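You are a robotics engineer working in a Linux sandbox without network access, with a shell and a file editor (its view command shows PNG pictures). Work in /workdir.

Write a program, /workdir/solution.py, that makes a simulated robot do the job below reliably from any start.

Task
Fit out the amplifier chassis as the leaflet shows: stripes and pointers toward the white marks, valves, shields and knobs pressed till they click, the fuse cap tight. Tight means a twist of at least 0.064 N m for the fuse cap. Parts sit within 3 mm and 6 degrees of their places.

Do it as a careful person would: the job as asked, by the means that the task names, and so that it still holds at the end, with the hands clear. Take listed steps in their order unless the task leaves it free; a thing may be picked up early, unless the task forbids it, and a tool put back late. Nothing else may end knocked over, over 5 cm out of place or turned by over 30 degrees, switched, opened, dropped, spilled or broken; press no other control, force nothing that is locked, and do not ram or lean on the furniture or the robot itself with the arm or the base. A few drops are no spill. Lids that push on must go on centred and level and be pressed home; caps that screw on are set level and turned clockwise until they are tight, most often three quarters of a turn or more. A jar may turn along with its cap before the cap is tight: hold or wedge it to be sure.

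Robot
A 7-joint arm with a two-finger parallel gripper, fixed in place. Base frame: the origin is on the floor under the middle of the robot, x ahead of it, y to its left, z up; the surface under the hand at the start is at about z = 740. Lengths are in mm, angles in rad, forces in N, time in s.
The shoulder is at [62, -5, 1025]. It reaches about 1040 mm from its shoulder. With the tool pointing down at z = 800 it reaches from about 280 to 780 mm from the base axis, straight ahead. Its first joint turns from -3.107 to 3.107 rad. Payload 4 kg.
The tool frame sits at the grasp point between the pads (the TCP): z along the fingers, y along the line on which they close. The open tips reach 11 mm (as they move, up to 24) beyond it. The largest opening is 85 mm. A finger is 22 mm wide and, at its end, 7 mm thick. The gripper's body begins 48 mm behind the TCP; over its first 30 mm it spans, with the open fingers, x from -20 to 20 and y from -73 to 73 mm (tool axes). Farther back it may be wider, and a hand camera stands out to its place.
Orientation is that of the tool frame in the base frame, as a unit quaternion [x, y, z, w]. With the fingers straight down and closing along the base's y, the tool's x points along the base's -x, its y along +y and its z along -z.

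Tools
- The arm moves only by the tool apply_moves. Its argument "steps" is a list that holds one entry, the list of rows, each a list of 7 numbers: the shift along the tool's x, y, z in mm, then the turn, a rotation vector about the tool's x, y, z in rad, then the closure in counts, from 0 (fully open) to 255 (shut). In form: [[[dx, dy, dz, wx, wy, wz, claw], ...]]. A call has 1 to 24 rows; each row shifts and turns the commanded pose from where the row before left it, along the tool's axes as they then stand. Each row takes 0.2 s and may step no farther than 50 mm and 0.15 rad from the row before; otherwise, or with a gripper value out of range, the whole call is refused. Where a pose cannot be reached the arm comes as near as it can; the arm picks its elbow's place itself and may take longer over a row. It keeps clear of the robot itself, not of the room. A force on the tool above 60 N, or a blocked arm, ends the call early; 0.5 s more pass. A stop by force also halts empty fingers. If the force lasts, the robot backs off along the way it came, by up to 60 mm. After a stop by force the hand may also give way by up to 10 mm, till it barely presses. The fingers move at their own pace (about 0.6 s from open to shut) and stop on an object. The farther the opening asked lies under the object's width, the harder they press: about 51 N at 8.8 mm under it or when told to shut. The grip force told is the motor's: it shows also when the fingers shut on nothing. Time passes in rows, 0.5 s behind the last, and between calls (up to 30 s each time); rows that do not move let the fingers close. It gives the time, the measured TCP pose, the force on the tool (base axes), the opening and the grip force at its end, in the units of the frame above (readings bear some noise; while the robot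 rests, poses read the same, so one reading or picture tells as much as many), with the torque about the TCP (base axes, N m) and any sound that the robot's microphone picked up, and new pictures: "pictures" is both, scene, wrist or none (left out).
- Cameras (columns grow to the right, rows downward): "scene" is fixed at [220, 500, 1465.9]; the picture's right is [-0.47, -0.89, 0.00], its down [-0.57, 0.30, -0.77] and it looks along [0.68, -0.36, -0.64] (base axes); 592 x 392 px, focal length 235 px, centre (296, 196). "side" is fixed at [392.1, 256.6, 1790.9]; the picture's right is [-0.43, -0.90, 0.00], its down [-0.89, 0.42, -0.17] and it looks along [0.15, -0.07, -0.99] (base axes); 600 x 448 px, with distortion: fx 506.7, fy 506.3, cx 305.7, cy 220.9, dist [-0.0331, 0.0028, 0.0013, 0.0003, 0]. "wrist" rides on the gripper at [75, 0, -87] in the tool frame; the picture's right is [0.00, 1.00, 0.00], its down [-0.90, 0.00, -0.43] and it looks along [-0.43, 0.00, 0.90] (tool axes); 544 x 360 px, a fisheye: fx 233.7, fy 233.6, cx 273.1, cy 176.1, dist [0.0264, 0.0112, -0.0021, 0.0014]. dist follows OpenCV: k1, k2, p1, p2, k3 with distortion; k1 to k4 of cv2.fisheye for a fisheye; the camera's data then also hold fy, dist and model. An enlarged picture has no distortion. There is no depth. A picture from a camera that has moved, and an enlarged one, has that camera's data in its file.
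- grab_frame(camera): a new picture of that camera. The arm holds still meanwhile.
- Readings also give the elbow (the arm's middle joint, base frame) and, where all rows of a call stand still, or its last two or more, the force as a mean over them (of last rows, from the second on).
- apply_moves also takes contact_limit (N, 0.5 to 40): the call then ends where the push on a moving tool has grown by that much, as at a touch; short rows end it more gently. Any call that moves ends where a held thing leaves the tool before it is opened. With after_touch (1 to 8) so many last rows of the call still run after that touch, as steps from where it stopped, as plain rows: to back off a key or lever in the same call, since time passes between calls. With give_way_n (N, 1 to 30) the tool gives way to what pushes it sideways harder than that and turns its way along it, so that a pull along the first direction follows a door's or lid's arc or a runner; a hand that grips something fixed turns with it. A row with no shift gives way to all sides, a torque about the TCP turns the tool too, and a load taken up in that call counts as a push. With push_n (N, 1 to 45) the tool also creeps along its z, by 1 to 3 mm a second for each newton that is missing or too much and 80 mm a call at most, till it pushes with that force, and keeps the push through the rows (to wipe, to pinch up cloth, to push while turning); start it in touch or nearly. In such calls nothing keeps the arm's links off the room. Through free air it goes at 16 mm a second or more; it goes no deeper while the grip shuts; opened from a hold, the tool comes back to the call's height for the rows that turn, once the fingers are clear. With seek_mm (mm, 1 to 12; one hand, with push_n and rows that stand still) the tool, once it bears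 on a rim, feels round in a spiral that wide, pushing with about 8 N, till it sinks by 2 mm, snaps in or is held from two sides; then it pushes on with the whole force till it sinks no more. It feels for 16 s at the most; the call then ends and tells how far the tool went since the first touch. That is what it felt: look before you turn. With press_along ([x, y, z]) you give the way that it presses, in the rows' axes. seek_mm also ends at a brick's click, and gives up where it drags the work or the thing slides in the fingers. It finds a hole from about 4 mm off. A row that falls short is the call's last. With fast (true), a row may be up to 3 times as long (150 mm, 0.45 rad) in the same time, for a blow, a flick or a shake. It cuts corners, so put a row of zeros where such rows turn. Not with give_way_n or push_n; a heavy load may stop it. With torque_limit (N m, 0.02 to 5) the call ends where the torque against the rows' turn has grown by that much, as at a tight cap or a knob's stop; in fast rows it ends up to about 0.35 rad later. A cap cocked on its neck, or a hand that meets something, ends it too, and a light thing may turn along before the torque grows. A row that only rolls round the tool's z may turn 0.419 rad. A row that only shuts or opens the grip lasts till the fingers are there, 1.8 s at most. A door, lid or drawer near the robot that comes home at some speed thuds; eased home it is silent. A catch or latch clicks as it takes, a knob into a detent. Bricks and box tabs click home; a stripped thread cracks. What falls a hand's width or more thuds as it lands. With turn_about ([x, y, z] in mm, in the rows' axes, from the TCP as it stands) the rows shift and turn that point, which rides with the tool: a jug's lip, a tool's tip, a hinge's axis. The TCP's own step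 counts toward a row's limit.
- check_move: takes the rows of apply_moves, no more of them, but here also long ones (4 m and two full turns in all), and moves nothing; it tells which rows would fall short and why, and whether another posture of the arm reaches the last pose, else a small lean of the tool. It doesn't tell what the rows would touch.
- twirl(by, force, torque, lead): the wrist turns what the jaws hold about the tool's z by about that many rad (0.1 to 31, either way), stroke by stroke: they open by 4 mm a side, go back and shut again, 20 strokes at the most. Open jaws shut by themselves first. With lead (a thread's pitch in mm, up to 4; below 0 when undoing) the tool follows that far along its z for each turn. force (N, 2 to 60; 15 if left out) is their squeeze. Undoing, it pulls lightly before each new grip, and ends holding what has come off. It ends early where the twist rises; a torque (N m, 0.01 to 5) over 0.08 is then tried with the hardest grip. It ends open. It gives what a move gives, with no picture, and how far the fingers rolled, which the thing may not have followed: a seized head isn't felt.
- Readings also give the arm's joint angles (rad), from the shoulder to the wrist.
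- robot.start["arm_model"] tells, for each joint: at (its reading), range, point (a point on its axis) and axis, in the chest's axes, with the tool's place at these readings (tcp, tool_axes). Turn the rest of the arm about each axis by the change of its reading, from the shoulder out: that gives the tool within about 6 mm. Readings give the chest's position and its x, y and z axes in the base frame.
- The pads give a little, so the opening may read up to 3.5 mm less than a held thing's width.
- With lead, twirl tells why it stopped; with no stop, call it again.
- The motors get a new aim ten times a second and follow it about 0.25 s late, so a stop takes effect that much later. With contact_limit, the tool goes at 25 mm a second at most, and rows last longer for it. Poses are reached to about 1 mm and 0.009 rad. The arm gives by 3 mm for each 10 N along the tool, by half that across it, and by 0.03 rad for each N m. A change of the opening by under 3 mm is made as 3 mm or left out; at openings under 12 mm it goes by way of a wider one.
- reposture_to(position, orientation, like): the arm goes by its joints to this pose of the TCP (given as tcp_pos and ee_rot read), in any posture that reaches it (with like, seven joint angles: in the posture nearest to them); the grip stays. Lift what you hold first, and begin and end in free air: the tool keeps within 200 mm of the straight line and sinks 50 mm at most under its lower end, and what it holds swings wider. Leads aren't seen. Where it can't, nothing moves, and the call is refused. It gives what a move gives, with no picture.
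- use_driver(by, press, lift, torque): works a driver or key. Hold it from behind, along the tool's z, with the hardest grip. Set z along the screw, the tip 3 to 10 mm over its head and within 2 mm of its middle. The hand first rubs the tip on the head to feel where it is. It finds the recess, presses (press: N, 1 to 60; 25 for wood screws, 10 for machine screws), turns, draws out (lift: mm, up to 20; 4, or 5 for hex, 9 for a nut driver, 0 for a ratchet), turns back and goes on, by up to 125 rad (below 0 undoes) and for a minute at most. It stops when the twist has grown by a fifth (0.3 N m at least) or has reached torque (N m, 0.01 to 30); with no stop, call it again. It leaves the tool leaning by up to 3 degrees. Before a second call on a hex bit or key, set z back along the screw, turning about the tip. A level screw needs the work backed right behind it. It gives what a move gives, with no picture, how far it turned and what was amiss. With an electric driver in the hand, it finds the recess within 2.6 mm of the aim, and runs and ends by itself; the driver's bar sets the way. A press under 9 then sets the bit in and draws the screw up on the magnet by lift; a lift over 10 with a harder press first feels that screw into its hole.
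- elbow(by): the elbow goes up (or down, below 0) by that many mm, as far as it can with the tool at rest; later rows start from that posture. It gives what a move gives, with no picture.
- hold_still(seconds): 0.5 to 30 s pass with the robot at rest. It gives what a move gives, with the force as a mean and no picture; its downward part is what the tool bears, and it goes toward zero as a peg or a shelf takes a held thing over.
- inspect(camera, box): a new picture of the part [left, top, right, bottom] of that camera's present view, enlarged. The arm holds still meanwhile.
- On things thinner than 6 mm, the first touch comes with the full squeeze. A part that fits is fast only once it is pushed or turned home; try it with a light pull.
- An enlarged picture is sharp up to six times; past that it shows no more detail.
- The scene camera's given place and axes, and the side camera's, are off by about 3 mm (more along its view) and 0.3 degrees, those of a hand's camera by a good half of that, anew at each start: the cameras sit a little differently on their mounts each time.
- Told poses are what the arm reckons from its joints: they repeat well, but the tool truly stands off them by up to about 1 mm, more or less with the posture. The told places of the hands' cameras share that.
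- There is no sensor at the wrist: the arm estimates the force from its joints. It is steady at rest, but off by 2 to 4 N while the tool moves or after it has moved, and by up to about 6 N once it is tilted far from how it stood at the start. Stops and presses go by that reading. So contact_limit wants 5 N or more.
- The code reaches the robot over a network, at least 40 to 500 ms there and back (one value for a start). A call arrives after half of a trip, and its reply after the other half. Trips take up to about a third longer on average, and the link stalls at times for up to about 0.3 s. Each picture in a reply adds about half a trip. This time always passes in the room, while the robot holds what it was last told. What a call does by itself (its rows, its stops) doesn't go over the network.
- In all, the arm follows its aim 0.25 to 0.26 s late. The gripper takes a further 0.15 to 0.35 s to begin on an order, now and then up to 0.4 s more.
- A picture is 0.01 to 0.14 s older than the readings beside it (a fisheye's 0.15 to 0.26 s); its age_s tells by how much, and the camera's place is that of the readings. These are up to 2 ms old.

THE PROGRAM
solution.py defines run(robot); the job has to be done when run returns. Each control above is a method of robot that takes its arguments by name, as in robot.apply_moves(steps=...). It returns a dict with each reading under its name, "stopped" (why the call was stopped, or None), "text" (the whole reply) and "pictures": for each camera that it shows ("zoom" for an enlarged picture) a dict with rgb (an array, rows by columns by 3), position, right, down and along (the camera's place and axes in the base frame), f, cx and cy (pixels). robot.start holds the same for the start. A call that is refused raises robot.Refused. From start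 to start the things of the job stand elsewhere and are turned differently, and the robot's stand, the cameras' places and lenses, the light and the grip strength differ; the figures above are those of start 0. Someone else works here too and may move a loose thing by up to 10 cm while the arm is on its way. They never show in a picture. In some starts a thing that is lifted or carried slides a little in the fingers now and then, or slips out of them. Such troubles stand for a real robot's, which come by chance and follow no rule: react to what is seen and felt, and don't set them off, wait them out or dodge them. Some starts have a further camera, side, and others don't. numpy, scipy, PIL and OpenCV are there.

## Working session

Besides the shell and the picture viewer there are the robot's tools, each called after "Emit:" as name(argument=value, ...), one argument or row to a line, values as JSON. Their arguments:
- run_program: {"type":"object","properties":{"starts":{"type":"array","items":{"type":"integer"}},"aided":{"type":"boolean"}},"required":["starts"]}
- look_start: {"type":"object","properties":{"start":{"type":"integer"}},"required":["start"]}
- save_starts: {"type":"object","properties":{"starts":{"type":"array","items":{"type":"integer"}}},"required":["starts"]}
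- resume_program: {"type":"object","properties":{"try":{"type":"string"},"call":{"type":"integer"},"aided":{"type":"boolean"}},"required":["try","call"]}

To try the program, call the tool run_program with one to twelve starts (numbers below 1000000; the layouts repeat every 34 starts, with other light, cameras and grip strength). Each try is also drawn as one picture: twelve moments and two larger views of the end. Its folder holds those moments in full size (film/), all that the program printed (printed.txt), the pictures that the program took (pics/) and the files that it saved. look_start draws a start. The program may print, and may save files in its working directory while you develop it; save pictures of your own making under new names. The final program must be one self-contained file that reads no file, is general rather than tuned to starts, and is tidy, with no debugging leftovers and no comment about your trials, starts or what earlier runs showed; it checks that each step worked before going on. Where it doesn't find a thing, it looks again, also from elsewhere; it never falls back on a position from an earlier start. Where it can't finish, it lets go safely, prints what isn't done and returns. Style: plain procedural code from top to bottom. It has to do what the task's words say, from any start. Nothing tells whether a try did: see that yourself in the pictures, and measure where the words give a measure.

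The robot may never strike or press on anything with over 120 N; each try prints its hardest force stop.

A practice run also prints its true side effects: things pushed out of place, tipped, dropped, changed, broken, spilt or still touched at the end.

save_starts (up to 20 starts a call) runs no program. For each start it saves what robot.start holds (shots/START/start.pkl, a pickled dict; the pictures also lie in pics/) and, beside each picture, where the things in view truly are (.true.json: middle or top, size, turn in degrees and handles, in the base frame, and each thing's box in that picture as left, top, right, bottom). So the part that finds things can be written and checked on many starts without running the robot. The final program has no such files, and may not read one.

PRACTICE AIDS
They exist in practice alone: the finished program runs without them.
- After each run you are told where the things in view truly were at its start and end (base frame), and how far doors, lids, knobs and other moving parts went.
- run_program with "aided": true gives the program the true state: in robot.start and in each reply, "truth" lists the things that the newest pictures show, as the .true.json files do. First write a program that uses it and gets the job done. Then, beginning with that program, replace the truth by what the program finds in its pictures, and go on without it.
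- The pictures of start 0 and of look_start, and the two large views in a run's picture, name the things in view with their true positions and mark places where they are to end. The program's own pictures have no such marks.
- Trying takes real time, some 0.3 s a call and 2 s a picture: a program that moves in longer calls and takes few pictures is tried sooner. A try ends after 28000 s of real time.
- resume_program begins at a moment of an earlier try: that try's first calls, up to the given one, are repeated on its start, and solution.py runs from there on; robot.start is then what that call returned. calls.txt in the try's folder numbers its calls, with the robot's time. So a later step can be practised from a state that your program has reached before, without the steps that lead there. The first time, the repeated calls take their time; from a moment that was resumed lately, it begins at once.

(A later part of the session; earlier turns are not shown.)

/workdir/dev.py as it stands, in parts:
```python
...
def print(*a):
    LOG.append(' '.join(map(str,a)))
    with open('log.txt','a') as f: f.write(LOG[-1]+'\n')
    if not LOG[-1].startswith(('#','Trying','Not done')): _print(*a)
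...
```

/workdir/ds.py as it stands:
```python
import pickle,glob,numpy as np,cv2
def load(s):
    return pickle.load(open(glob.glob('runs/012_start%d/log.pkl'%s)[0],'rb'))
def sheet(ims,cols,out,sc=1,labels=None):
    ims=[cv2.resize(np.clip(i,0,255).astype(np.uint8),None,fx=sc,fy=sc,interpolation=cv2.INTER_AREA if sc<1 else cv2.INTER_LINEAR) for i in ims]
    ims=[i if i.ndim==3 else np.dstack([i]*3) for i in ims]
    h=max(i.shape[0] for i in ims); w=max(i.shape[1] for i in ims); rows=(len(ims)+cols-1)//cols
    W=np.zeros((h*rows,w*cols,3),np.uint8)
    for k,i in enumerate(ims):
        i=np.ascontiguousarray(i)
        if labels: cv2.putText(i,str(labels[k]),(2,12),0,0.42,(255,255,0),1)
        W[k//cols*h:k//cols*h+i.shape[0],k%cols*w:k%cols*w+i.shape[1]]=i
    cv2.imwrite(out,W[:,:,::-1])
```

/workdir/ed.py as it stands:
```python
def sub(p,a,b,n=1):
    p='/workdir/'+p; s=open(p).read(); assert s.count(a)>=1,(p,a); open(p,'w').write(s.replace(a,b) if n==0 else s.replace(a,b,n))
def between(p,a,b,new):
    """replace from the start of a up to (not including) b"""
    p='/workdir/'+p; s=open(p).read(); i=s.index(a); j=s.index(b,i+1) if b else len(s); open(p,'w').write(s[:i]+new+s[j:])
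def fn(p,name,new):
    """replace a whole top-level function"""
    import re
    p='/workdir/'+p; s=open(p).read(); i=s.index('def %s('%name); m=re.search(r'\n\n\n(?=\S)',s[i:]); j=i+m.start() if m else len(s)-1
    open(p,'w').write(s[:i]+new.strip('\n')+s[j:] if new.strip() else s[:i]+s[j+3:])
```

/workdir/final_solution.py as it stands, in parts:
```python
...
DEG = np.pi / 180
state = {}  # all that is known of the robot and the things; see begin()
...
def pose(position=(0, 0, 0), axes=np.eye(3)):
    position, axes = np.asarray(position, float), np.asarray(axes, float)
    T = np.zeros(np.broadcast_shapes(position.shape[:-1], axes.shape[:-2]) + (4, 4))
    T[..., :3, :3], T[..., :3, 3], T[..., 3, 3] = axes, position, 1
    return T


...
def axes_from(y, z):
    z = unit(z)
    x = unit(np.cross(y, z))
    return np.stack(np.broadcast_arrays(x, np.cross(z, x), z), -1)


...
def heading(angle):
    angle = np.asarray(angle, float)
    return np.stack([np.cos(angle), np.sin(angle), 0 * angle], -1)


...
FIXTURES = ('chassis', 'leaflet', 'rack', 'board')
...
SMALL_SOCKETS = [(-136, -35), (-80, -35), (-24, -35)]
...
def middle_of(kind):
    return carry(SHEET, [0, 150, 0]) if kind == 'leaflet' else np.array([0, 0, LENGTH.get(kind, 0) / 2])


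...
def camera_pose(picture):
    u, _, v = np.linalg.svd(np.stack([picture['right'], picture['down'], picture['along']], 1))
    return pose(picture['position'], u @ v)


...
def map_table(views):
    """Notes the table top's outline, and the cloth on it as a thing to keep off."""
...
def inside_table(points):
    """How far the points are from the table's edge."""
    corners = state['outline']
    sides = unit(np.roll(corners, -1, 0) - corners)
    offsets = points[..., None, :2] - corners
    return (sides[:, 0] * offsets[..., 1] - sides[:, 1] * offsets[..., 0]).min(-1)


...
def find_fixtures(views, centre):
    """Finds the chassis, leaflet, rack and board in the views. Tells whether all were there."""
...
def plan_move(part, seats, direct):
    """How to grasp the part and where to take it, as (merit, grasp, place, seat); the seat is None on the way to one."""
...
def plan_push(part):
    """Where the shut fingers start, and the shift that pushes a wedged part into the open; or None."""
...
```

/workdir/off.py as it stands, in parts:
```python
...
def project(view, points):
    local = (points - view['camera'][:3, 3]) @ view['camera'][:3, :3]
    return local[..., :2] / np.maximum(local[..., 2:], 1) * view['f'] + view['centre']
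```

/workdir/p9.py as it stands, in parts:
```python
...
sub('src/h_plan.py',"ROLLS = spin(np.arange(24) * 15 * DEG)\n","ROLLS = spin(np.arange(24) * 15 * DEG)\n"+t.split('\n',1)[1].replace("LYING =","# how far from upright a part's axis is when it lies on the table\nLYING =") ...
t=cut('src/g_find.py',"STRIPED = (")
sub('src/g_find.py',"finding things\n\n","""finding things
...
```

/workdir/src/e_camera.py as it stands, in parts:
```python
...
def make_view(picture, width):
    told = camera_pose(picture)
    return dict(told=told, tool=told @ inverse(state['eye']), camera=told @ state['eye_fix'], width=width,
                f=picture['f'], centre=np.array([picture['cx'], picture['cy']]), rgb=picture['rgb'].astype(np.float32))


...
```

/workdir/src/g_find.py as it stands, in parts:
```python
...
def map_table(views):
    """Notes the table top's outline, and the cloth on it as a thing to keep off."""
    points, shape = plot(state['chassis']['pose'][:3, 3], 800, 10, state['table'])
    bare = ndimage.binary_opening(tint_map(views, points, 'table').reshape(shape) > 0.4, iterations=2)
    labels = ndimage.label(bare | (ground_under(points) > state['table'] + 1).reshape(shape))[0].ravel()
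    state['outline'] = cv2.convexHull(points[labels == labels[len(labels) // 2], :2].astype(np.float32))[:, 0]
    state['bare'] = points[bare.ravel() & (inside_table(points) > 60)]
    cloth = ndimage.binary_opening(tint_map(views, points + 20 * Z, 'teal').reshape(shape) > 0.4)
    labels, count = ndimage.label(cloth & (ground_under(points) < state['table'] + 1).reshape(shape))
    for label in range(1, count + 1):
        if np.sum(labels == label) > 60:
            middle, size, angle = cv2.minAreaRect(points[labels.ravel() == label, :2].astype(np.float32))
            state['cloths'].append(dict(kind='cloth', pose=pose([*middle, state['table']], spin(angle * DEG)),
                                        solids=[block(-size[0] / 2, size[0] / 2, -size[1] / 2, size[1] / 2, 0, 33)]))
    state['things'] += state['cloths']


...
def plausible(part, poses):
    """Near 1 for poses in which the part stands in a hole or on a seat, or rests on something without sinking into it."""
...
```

View /workdir/runs/039_start303/film.png

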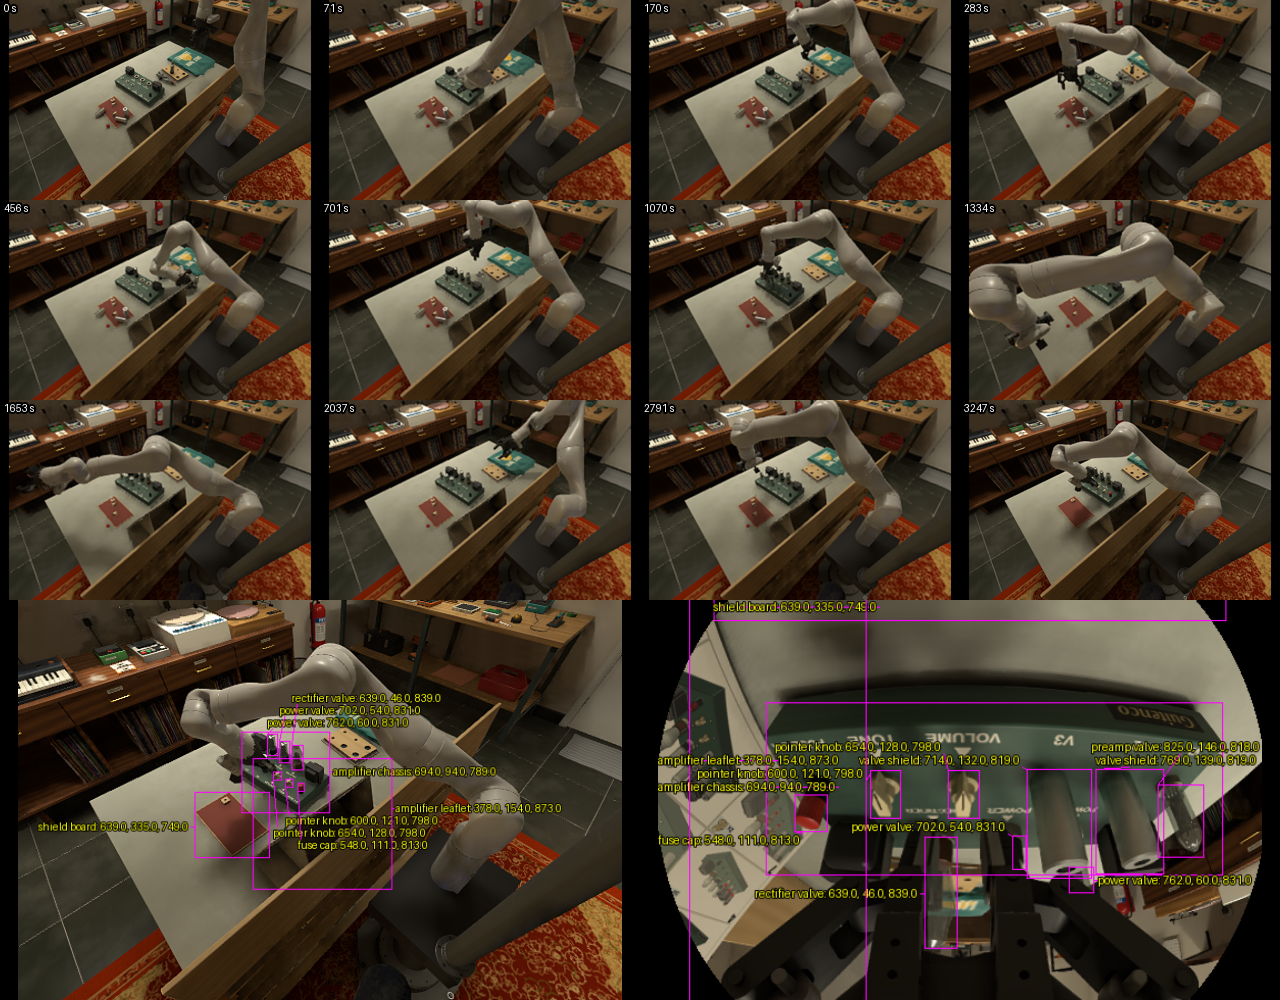

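```bash
cd /workdir; export OMP_NUM_THREADS=1 OPENBLAS_NUM_THREADS=1; cat > t303.py <<'EOF'
from off import *
import os
d='runs/039_start303'
calls=[l.split() for l in open(d+'/calls.txt')]
ins=[(int(c[0]),float(c[1])) for c in calls if c[3]=='inspect']
fs=sorted(glob.glob(d+'/pics/*_zoom.json'),key=lambda f:int(os.path.basename(f).split('_')[0]))
print(len(ins),len(fs))
P=np.array([301,628,754.])
for (c,t),f in zip(ins,fs):
    if not 1150<t<2500: continue
    p=json.load(open(f)); T=camera_pose(p); l=(P-T[:3,3])@T[:3,:3]; px=l[:2]/max(l[2],1)*p['f']+(p['cx'],p['cy'])
    ray=T[:3,:3]@np.r_[(272-p['cx'])/p['f'],(272-p['cy'])/p['f'],1]; aim=T[:3,3]+ray*(750-T[2,3])/ray[2]
    print(c,t,os.path.basename(f)[:-10],T[:3,3].round(0),'aim',aim[:2].round(0),int(p['f']),'SEEN' if abs(px-272).max()<260 else '')
EOF
python3 t303.py > tmp/t303.txt; wc -l tmp/t303.txt; awk 'NR<=110' tmp/t303.txt; grep -c SEEN tmp/t303.txt
```

```text
207 tmp/t303.txt
406 406
577 1153.2 633 [ 651.  156. 1115.] aim [558. 376.] 399 SEEN
582 1171.6 638 [ 414.  523. 1115.] aim [524. 385.] 401 
584 1178.3 640 [ 314.  330. 1115.] aim [500. 312.] 399 
586 1181.5 642 [ 320.  129. 1052.] aim [431. 331.] 334 
588 1196.3 645 [408. 268. 974.] aim [460.  51.] 953 
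591 1206.5 648 [490. -33. 974.] aim [434. 174.] 953 
593 1210.3 650 [599.  77. 974.] aim [392. 136.] 952 
595 1214.3 652 [486. 267. 982.] aim [431.  54.] 950 
600 1222.2 657 [486. -33. 982.] aim [433. 183.] 953 
602 1226.4 659 [406. -34. 982.] aim [463. 182.] 962 
604 1229.1 661 [406. -37. 978.] aim [462. 175.] 962 
609 1243.2 666 [406. 264. 978.] aim [459.  52.] 951 
611 1248.2 668 [597.  73. 979.] aim [388. 134.] 959 
613 1252.8 670 [ 438.  487. 1044.] aim [528. 369.] 471 
615 1256.2 672 [ 689.  260. 1044.] aim [550. 359.] 471 
617 1265.6 675 [ 453.  184. 1044.] aim [516. 317.] 471 
619 1269.9 677 [502.  53. 933.] aim [520. 301.] 471 SEEN
621 1280.0 679 [410.  29. 994.] aim [470. 254.] 959 
626 1289.3 684 [491. 330. 994.] aim [431. 106.] 959 
629 1293.9 687 [559.  69. 994.] aim [398. 240.] 950 
631 1296.0 689 [572.  90. 975.] aim [421. 249.] 959 
634 1300.6 692 [502. 351. 976.] aim [447. 143.] 962 
637 1309.4 695 [ 367.  138. 1008.] aim [489. 220.] 948 
639 1314.3 697 [437.  59. 968.] aim [493. 170.] 957 
642 1322.4 700 [447. 311. 935.] aim [491. 138.] 959 
644 1324.9 702 [639. 201. 935.] aim [446. 163.] 827 
647 1330.0 705 [ 628.  413. 1040.] aim [527. 592.] 470 SEEN
649 1333.9 708 [ 358.  551. 1041.] aim [502. 557.] 471 
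651 1339.6 710 [ 377.  639. 1042.] aim [527. 587.] 471 
654 1345.5 713 [650. 296. 930.] aim [564. 542.] 470 SEEN
656 1354.3 715 [701. 317. 907.] aim [596. 427.] 960 
659 1359.7 718 [529. 523. 940.] aim [594. 432.] 953 
661 1366.6 720 [441. 469. 907.] aim [586. 427.] 951 
663 1370.0 722 [550. 466. 909.] aim [697. 428.] 950 
666 1376.5 725 [762. 330. 941.] aim [705. 428.] 950 
669 1382.0 728 [590. 536. 909.] aim [698. 431.] 950 
671 1387.0 730 [462. 471. 914.] aim [614. 429.] 959 
674 1395.6 733 [722. 320. 915.] aim [613. 436.] 959 
677 1401.7 736 [503. 280. 876.] aim [616. 433.] 951 
679 1408.1 739 [ 376.  200. 1064.] aim [512. 117.] 470 
682 1416.5 742 [ 541.  -55. 1064.] aim [552. 109.] 471 
684 1419.8 744 [ 612.  277. 1064.] aim [557. 116.] 470 
686 1421.8 746 [562. 408. 953.] aim [586. -16.] 400 
689 1432.8 749 [741.  19. 994.] aim [598.  -3.] 830 
692 1438.5 752 [518. -97. 960.] aim [663.  45.] 952 
694 1442.5 754 [ 704. -157.  922.] aim [588.  73.] 835 
697 1448.2 757 [ 487.  349. 1042.] aim [342. 342.] 471 
699 1454.6 759 [ 304.  515. 1041.] aim [249. 341.] 396 
707 1468.4 773 [ 129.  221. 1115.] aim [289. 335.] 615 
712 1487.2 779 [430.  76. 929.] aim [247. 338.] 403 SEEN
714 1493.7 781 [441. 194. 935.] aim [486. 364.] 949 
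716 1500.0 783 [576. 406. 968.] aim [470. 341.] 952 
719 1504.2 786 [440. 495. 934.] aim [490. 324.] 950 
722 1511.5 789 [597. 339. 981.] aim [382. 405.] 950 
727 1520.2 794 [338. 491. 980.] aim [491. 328.] 950 
730 1526.7 797 [ 454.  266. 1014.] aim [439. 430.] 958 
732 1535.6 799 [593. 334. 983.] aim [375. 401.] 953 
737 1544.4 804 [333. 485. 983.] aim [488. 321.] 950 
739 1547.9 806 [ 341.  427. 1016.] aim [480. 348.] 959 
741 1550.4 808 [ 340.  428. 1018.] aim [479. 348.] 950 
746 1561.6 813 [591. 335. 985.] aim [372. 402.] 950 
750 1567.6 818 [400. 526. 985.] aim [459. 310.] 951 
753 1573.1 821 [445. 435. 922.] aim [485. 274.] 953 
758 1581.2 826 [595. 174. 923.] aim [480. 296.] 950 
760 1586.6 828 [445. 134. 923.] aim [487. 293.] 950 
762 1590.3 830 [ 672.  184. 1044.] aim [772. 322.] 471 
764 1594.3 832 [ 656.  487. 1044.] aim [769. 362.] 471 
767 1599.7 835 [814. 107. 994.] aim [780. 340.] 471 
770 1605.9 838 [519. 510. 933.] aim [719. 366.] 471 
772 1617.9 840 [ 734.  243. 1008.] aim [814. 123.] 959 
776 1624.1 844 [ 801.   35. 1006.] aim [796. 196.] 953 
781 1632.5 849 [754. 300. 973.] aim [814.  93.] 959 
783 1637.0 851 [ 577.  551. 1042.] aim [750. 586.] 473 
785 1640.9 853 [ 762.  385. 1041.] aim [770. 587.] 470 
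787 1648.5 855 [722. 273. 930.] aim [752. 513.] 471 
790 1656.7 859 [465. 591. 930.] aim [707. 562.] 471 
792 1664.5 861 [566. 436. 916.] aim [721. 392.] 961 
795 1674.2 864 [758. 244. 916.] aim [720. 399.] 949 
798 1679.5 867 [656. 490. 949.] aim [723. 395.] 957 
800 1687.0 869 [ 664.   92. 1117.] aim [765.  95.] 471 
802 1691.2 871 [ 690.  353. 1030.] aim [796.  78.] 471 
804 1695.3 873 [ 781.   31. 1117.] aim [781. 133.] 472 
807 1703.0 876 [ 519.   58. 1030.] aim [797. 164.] 471 
809 1714.5 878 [557. -77. 961.] aim [682. -63.] 950 
811 1722.7 880 [ 710. -220.  928.] aim [671. -47.] 958 
815 1728.0 884 [722.  31. 961.] aim [668. -75.] 950 
820 1735.4 889 [ 750. -101.  984.] aim [815. 137.] 959 
823 1745.2 893 [ 784.  164. 1017.] aim [800.   6.] 950 
825 1749.0 895 [ 796.  -62. 1017.] aim [794.  93.] 949 
827 1753.6 897 [ 487.  130. 1042.] aim [339. 105.] 471 
831 1759.2 901 [ 430. -144.  929.] aim [308.  85.] 471 SEEN
835 1770.6 905 [ 192.  303. 1114.] aim [302. 175.] 530 
838 1779.7 908 [ 213.  -75. 1114.] aim [299.  99.] 615 
841 1788.4 911 [401.  18. 990.] aim [459. 238.] 953 
844 1797.6 914 [482. 319. 989.] aim [419.  99.] 959 
846 1801.1 916 [592.  57. 950.] aim [341. 253.] 959 
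849 1807.0 919 [479. 206. 989.] aim [417. -14.] 951 
853 1814.0 923 [478. -96. 989.] aim [424. 128.] 952 
855 1818.3 925 [399. -95. 990.] aim [456. 125.] 959 
857 1821.5 927 [483.  23. 993.] aim [422. 247.] 952 
860 1827.5 930 [483. 323. 993.] aim [423.  99.] 962 
862 1832.5 933 [ 381.  268. 1027.] aim [464. 135.] 950 
866 1842.5 937 [ 384. -196. 1042.] aim [557. -75.] 471 
870 1848.9 941 [ 523.   75. 1043.] aim [530. -69.] 471 
872 1852.1 943 [ 688. -180. 1043.] aim [525. -27.] 395 
874 1856.7 945 [ 502. -387.  931.] aim [ 543. -137.] 468 
876 1867.2 947 [532. -78. 936.] aim [490.  95.] 957 
880 1873.1 951 [543. 174. 968.] aim [489.  58.] 952 
882 1882.5 953 [390. 124. 968.] aim [502.  63.] 952 
6
```

View /workdir/tmp/ends.png

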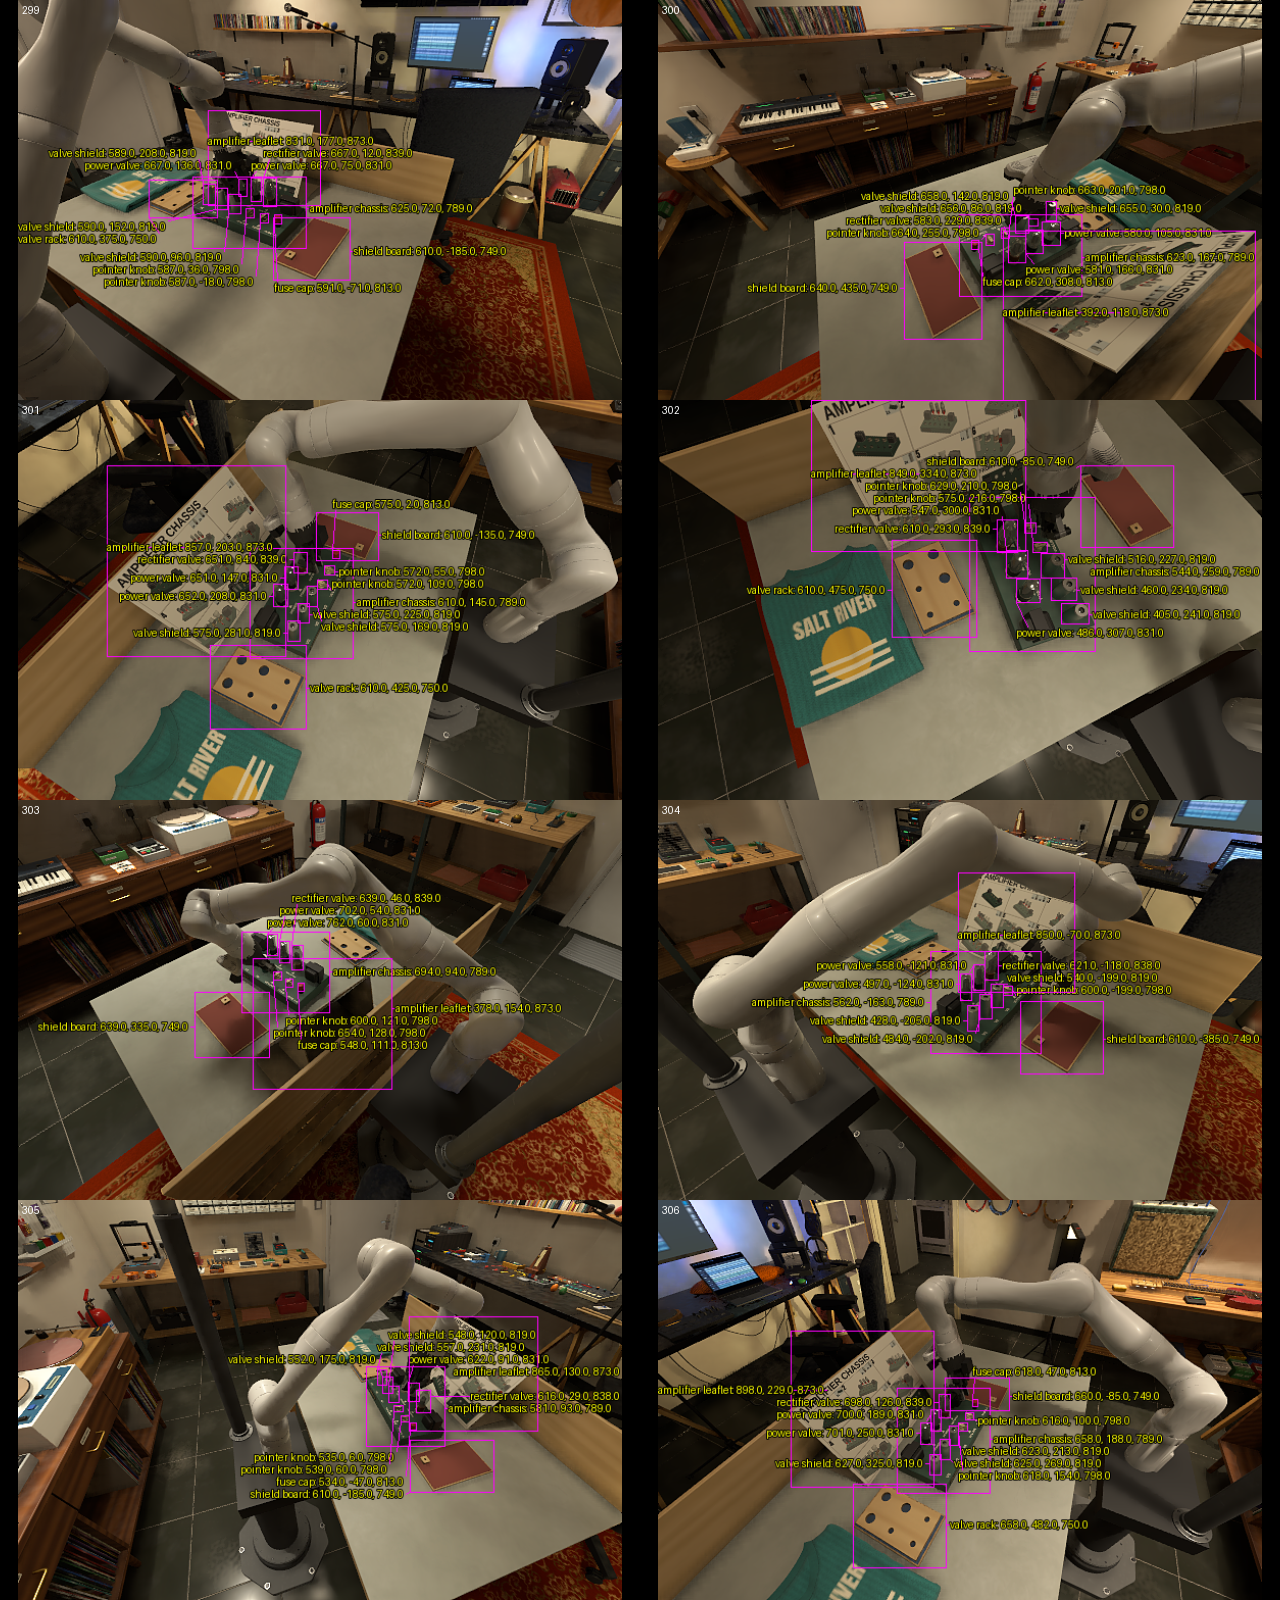

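```bash
cd /workdir; export OMP_NUM_THREADS=1 OPENBLAS_NUM_THREADS=1; cat src/e_camera.py | sed -n 1,70p; cat > t303b.py <<'EOF'
from off import *
import os
def pics(d): return sorted(glob.glob(d+'/pics/*_zoom.json'),key=lambda f:int(os.path.basename(f).split('_')[0]))
def V(fs,w=85):
    out=[]
    for f in fs:
        p=json.load(open(f)); p['rgb']=np.array(Image.open(f[:-4]+'png').convert('RGB')); out.append(make_view(p,w))
    return out
def setup(d,centre):
    fx={n:dict(kind=n,pose=None) for n in FIXTURES}; state.update(fx,things=list(fx.values()),cloths=[],seats=[],parts=[],table=740.,dice=np.random.default_rng(0))
    views=V(pics(d)[:4]); ok=find_fixtures(views,np.array(centre)); map_table(views); return ok,views
if __name__=='__main__':
    d='runs/039_start303'; print(setup(d,[695,95,787.])[0]); print(state['outline'].round(0).tolist()); print(inside_table(np.array([[301,628,0.],[320,570,0]])))
EOF
python3 t303b.py
```

```text
# ---------------------------------------------------------------- taking pictures

# the ways from which the hand's camera may look at a thing
WAYS = np.array([Z] + [np.sin(polar) * heading(bearing + 3 * polar) + np.cos(polar) * Z
                       for polar, bearing in grid(np.array([16, 31, 45, 58]) * DEG, np.arange(12) * 30 * DEG)])


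def camera_pose(picture):
    u, _, v = np.linalg.svd(np.stack([picture['right'], picture['down'], picture['along']], 1))
    return pose(picture['position'], u @ v)


def snap(point, size):
    """An enlarged picture from the hand's camera, about size mm across at the point."""
    lens = state['lens']
    local = carry(inverse(state['tool'] @ state['eye']), point)
    off = angle_between(local, Z)
    off *= 1 + sum(k * off ** (2 * i + 2) for i, k in enumerate(lens['dist']))
    middle = lens['f'] * off * unit(local[:2]) + (lens['cx'], lens['cy'])
    half = max(lens['f'] * np.arctan(size / 2 / np.linalg.norm(local)), 25)
    limit = np.array(lens['rgb'].shape[1::-1])
    middle = np.clip(middle, 10, limit - 10)
    box = np.r_[np.maximum(middle - half, 0), np.minimum(middle + half, limit)]
    reply = state['robot'].inspect(camera='wrist', box=[int(v) for v in box])
    state['heard'] += str(reply.get('heard', ''))
    return make_view(reply['pictures']['zoom'], state['reply']['gripper_width'])


def make_view(picture, width):
    told = camera_pose(picture)
    return dict(told=told, tool=told @ inverse(state['eye']), camera=told @ state['eye_fix'], width=width,
                f=picture['f'], centre=np.array([picture['cx'], picture['cy']]), rgb=picture['rgb'].astype(np.float32))


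def outlooks(spots, solids, earlier, polar):
    """How good each way of looking at these spots is: unhindered, about polar off the vertical, unlike the earlier views."""
    rays = np.broadcast_to(WAYS[:, None], (len(WAYS), len(spots), 3))
    merit = -6 * np.isfinite(first_hit(spots, rays, solids)).mean(1) - 2 * abs(angle_between(WAYS, Z) - polar)
    for view in earlier:
        merit -= 3.5 * np.maximum(1 - angle_between(WAYS, view['camera'][:3, 3] - spots.mean(0)) / (1.7 * polar + 0.1), 0)
    return merit


def look(point, far, size, wish, rolled=None):
    """Takes a picture of the point from about that far away, along the best of the ways that the arm can take; or None."""
    way, scale, roll, pitch, skew = grid(np.argsort(-wish)[:32], (1, 1.25, 1.6), np.arange(8) * 45 * DEG,
                                         (-3 * DEG, 11 * DEG), (-0.35, 0, 0.35)).T
    rays = WAYS[way.astype(int)]
    axes = axes_from(heading(roll), -rays) @ spin(skew, X) @ spin(pitch, Y)
    tools = pose(point + (far * scale)[:, None] * rays - axes @ state['eye'][:3, 3], axes)
    merit = wish[way.astype(int)] - 3.5 * (scale - 1) - abs(skew) - (0.4 + 6 * max(size / far - 0.6, 0)) * (pitch < 0)
    if rolled is not None:
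        merit += 2 * np.cos(roll - rolled)
    if size > 200 and state['held'] is None and state['opening'] < 85:
        set_fingers(85)
    return snap(point, size) if travel_to_any(tools, merit) else None


def look_round(spots, far, size, count, polar, solids, extra=0.0):
    """Pictures of the spots from several sides."""
    views = []
    for _ in range(count):
        view = look(spots.mean(0), far, size, outlooks(spots, solids, views, polar) + extra)
        if view is None:
            break
        views.append(view)
    return views
True
[[1075.0, 106.0], [1055.0, 566.0], [1035.0, 586.0], [765.0, 636.0], [395.0, 636.0], [375.0, 616.0], [285.0, -124.0], [275.0, -224.0], [285.0, -344.0], [305.0, -364.0], [435.0, -434.0], [845.0, -594.0], [865.0, -574.0], [1025.0, -374.0], [1055.0, -334.0], [1075.0, 96.0]]
[-75.07 -49.2 ]
```

```bash
cd /workdir; export OMP_NUM_THREADS=1 OPENBLAS_NUM_THREADS=1; python3 - <<'EOF'
from ed import *
sub('src/g_find.py',"""    state['outline'] = cv2.convexHull(points[labels == labels[len(labels) // 2], :2].astype(np.float32))[:, 0]
    state['bare'] = points[bare.ravel() & (inside_table(points) > 60)]
""","""    state['outline'] = cv2.convexHull(points[labels == labels[len(labels) // 2], :2].astype(np.float32))[:, 0]
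    state['bare'] = points[bare.ravel() & (inside_table(points) > 60)]
    axes = state['leaflet']['pose'][:2, :2]  # the leaflet stands square to the table, whose corners the views may have missed
    (x0, y0), (x1, y1) = (state['outline'] @ axes).min(0), (state['outline'] @ axes).max(0)
    state['outline'] = np.array([(x0, y0), (x1, y0), (x1, y1), (x0, y1)]) @ axes.T
""")
EOF
cat > t303c.py <<'EOF'
from t303b import *
T=[]
for run,s,c in (('039',303,[695,95]),('039',299,[626,73]),('039',300,[623,166]),('039',302,[544,259]),('038',297,[508,-451]),('037',282,[509,-487])):
    d='runs/%s_start%d'%(run,s); ok,views=setup(d,c+[787.])
    p=json.load(open(d+'/pics/000_scene.json')); im=np.array(Image.open(d+'/pics/000_scene.png').convert('RGB')); im=np.ascontiguousarray(im[:,:,::-1])
    v=dict(camera=camera_pose(p),f=p['f'],centre=np.array([p['cx'],p['cy']]))
    O=np.c_[state['outline'],np.full(4,740)]
    for a,b in zip(O,np.roll(O,-1,0)):
        for q in project(v,np.linspace(a,b,60)):
            if abs(q).max()<3000: cv2.circle(im,tuple(int(x) for x in q),1,(0,255,255),-1)
    T.append(cv2.resize(im,(592,392))); print(s,ok,state['outline'].round(0).tolist(),inside_table(np.array([c+[0.]])))
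    if s==303:
        print('shield',inside_table(np.array([[301,628,0.],[320,570,0]])))
        part=dict(kind='shield',pose=pose([301,628,753.5],axes_from(Z,heading(145*DEG)))@pose(-middle_of('shield')),seat=None,mishaps=0,moves=0,misses=[])
        print('leaflet',state['leaflet']['pose'][:3,3])
        state['parts']=[part]; state['things'].append(part); state['seats']=[dict(kind='shield',at=SMALL_SOCKETS[0],part=None,done=False)]
        for yaw in (145,55):
            part['pose']=pose([301,628,753.5],axes_from(Z,heading(yaw*DEG)))@pose(-middle_of('shield'))
            print(yaw,[None if (m:=plan_move(part,state['seats'],k)) is None else m[0] for k in (True,False)], plausible(part,part['pose'][None]), plan_push(part) is not None)
cv2.imwrite('tmp/v.png',np.vstack([np.hstack(T[:3]),np.hstack(T[3:])]))
EOF
time python3 t303c.py
```

```text
303 True [[1057.0, -599.0], [1089.0, 628.0], [299.0, 649.0], [266.0, -578.0]] [380.04]
shield [ 3.02 23.57]
leaflet [475.45 153.25 740.  ]
145 [None, None] [0.03] True
55 [None, None] [0.03] True
299 True [[185.0, 703.0], [196.0, -481.0], [928.0, -475.0], [918.0, 709.0]] [297.41]
300 True [[1063.0, -495.0], [1063.0, 735.0], [303.0, 735.0], [303.0, -495.0]] [319.66]
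302 True [[136.0, 826.0], [201.0, -360.0], [975.0, -318.0], [911.0, 868.0]] [376.29]
297 True [[676.0, 313.0], [-263.0, -491.0], [252.0, -1092.0], [1190.0, -288.0]] [319.8]
282 True [[328.0, -1166.0], [1197.0, -304.0], [661.0, 236.0], [-207.0, -626.0]] [354.42]
real	1m13.262s
user	1m14.144s
sys	0m0.781s
```

View /workdir/tmp/v.png

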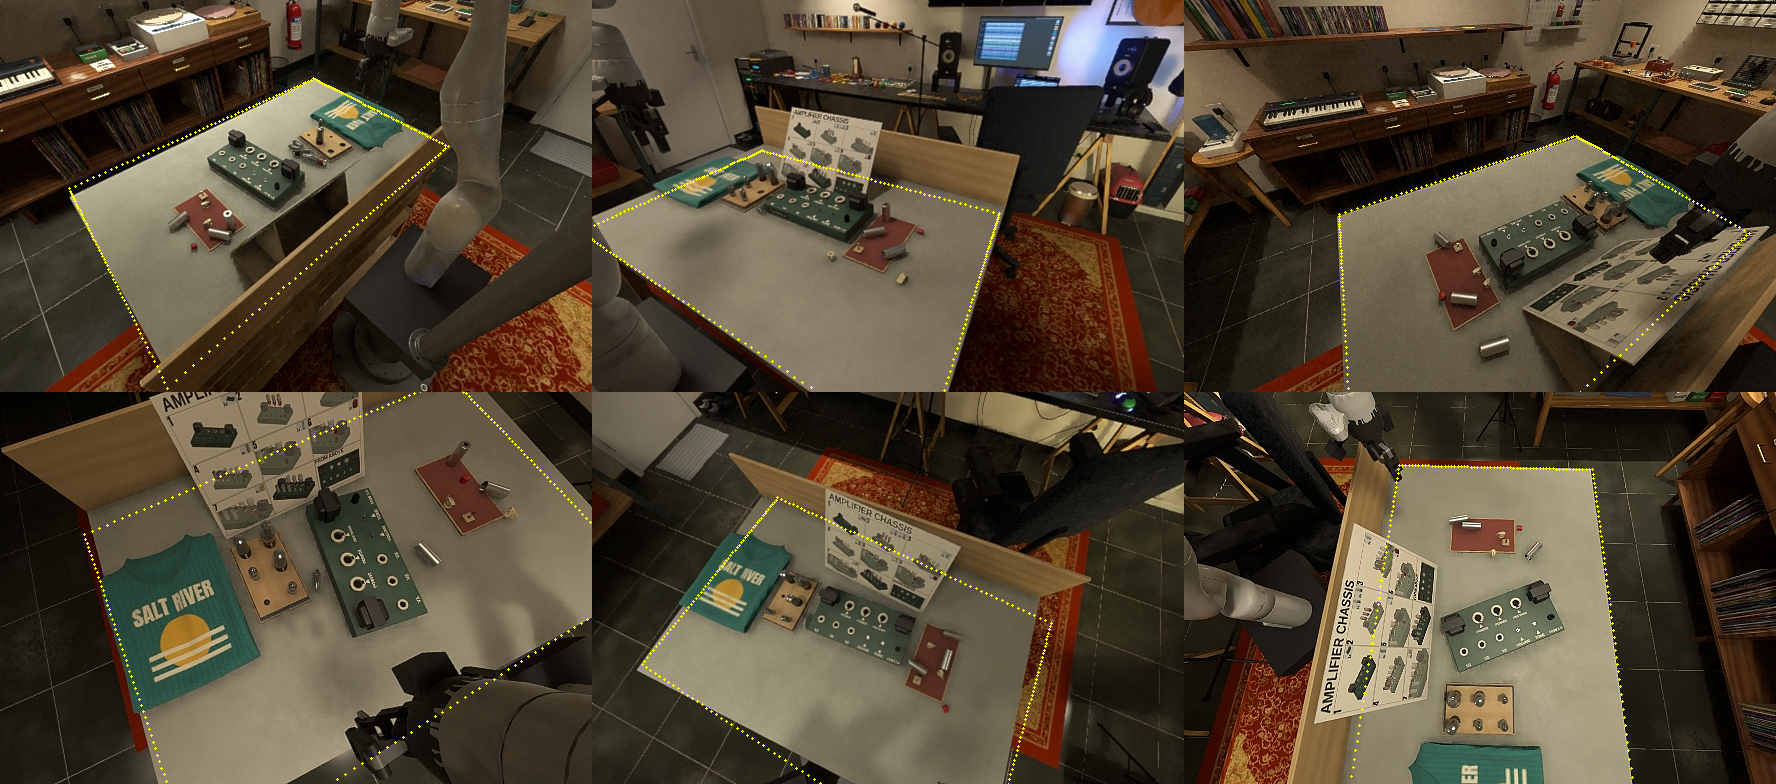

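```bash
cd /workdir; md5sum solution.py final_039.py; ls; diff -r src src_bak_039; wc -l solution.py; cat final.py
```

```text
7161d49db8c8182b8a2af3a01bc3d9f5  solution.py
7161d49db8c8182b8a2af3a01bc3d9f5  final_039.py
__pycache__
body.py
calib1.py
calib2.py
cmap.py
col.py
cpcall.py
dev.py
ds.py
e2.py
e3.py
e_lib.py
ed.py
ends.py
exp1.py
final.py
final_030.py
final_039.py
final_solution.py
gather.py
ins.py
lg.sh
lib0.py
mk.sh
nsheet.py
off.py
p1.py
p2.py
p3.py
p4.py
p5.py
p6.py
p7.py
p8.py
p9.py
p_037.py
pics
rb287.py
rb290.py
rect.py
runs
rx.py
shape.py
shape2.py
sheet.py
shots
slips.py
slips2.py
slips3.py
solution.py
src
src_bak_017
src_bak_019
src_bak_020
src_bak_022
src_bak_023
src_bak_028
src_bak_029
src_bak_030
src_bak_031
src_bak_039
start0
summ.py
t1.py
t10.py
t11.py
t12.py
t13.py
t14.py
t15.py
t16.py
t17.py
t18.py
t2.py
t20.py
t21.py
t22.py
t23.py
t24.py
t25.py
t26.py
t27.py
t28.py
t29.py
t290.py
t292.py
t3.py
t30.py
t303.py
t303b.py
t303c.py
t31.py
t32.py
t33.py
t34.py
t35.py
t36.py
t37.py
t4.py
t5.py
t6.py
t7.py
t8.py
t9.py
tmp
touch.py
x1.py
x2.py
x3.py
x_cal.py
diff -r src/g_find.py src_bak_039/g_find.py
59,61d58
<     axes = state['leaflet']['pose'][:2, :2]  # the leaflet stands square to the table, whose corners the views may have missed
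<     (x0, y0), (x1, y1) = (state['outline'] @ axes).min(0), (state['outline'] @ axes).max(0)
<     state['outline'] = np.array([(x0, y0), (x1, y0), (x1, y1), (x0, y1)]) @ axes.T
2211 solution.py
"""Builds the tidy program (final_solution.py) from src/."""
import glob,re,ast
text=''.join(open(f).read() for f in sorted(glob.glob('/workdir/src/*.py')))
out=[]
for line in text.split('\n'):
    s=line.strip()
    if s.startswith(('note(','checkpoint()','pickle.dump(','if ONLY')) or re.match(r'if .*: note\(',s): continue
    out.append(line)
text='\n'.join(out).replace("        if not restore():\n            survey()\n","        survey()\n")
tree=ast.parse(text)
for w in ('note','ONLY','pickle','checkpoint','restore','open('): 
    hits=[l for l in text.split('\n') if re.search(r'\b'+re.escape(w),l) and 'is_open' not in l]
    if hits: print(w,hits)
defined=[n.name for n in tree.body if isinstance(n,ast.FunctionDef)]+[t.id for n in tree.body if isinstance(n,ast.Assign) for x in n.targets for t in ast.walk(x) if isinstance(t,ast.Name)]
used=[n.id for n in ast.walk(tree) if isinstance(n,ast.Name) and isinstance(n.ctx,ast.Load)]
print('unused:',[d for d in defined if d not in used and d!='run'])
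import builtins
for f in tree.body:
    if isinstance(f,ast.FunctionDef):
        st={n.id for n in ast.walk(f) if isinstance(n,ast.Name) and isinstance(n.ctx,ast.Store)}; ld={n.id for n in ast.walk(f) if isinstance(n,ast.Name) and isinstance(n.ctx,ast.Load)}
        args={a.arg for n in ast.walk(f) if isinstance(n,ast.arguments) for a in n.args+[x for x in (n.vararg,n.kwarg) if x]}
        inner={n.name for n in ast.walk(f) if isinstance(n,(ast.FunctionDef,ast.ExceptHandler))}
        if (st|args)-ld-{'_'}: print('unused in',f.name,(st|args)-ld-{'_'})
        miss=ld-st-args-inner-set(defined)-set(dir(builtins))-{'np','cv2','ndimage','optimize','Rotation','Trouble'}
        if miss: print('UNDEFINED in',f.name,miss)
open('/workdir/final_solution.py','w').write(text); print(len(text.split('\n')),'lines; longest',max(map(len,text.split('\n'))))
```

```bash
cd /workdir; cp src/g_find.py tmp/g_find_squared.py; cp src_bak_039/g_find.py src/g_find.py; diff -r src src_bak_039 && echo same
```

```text
same
```

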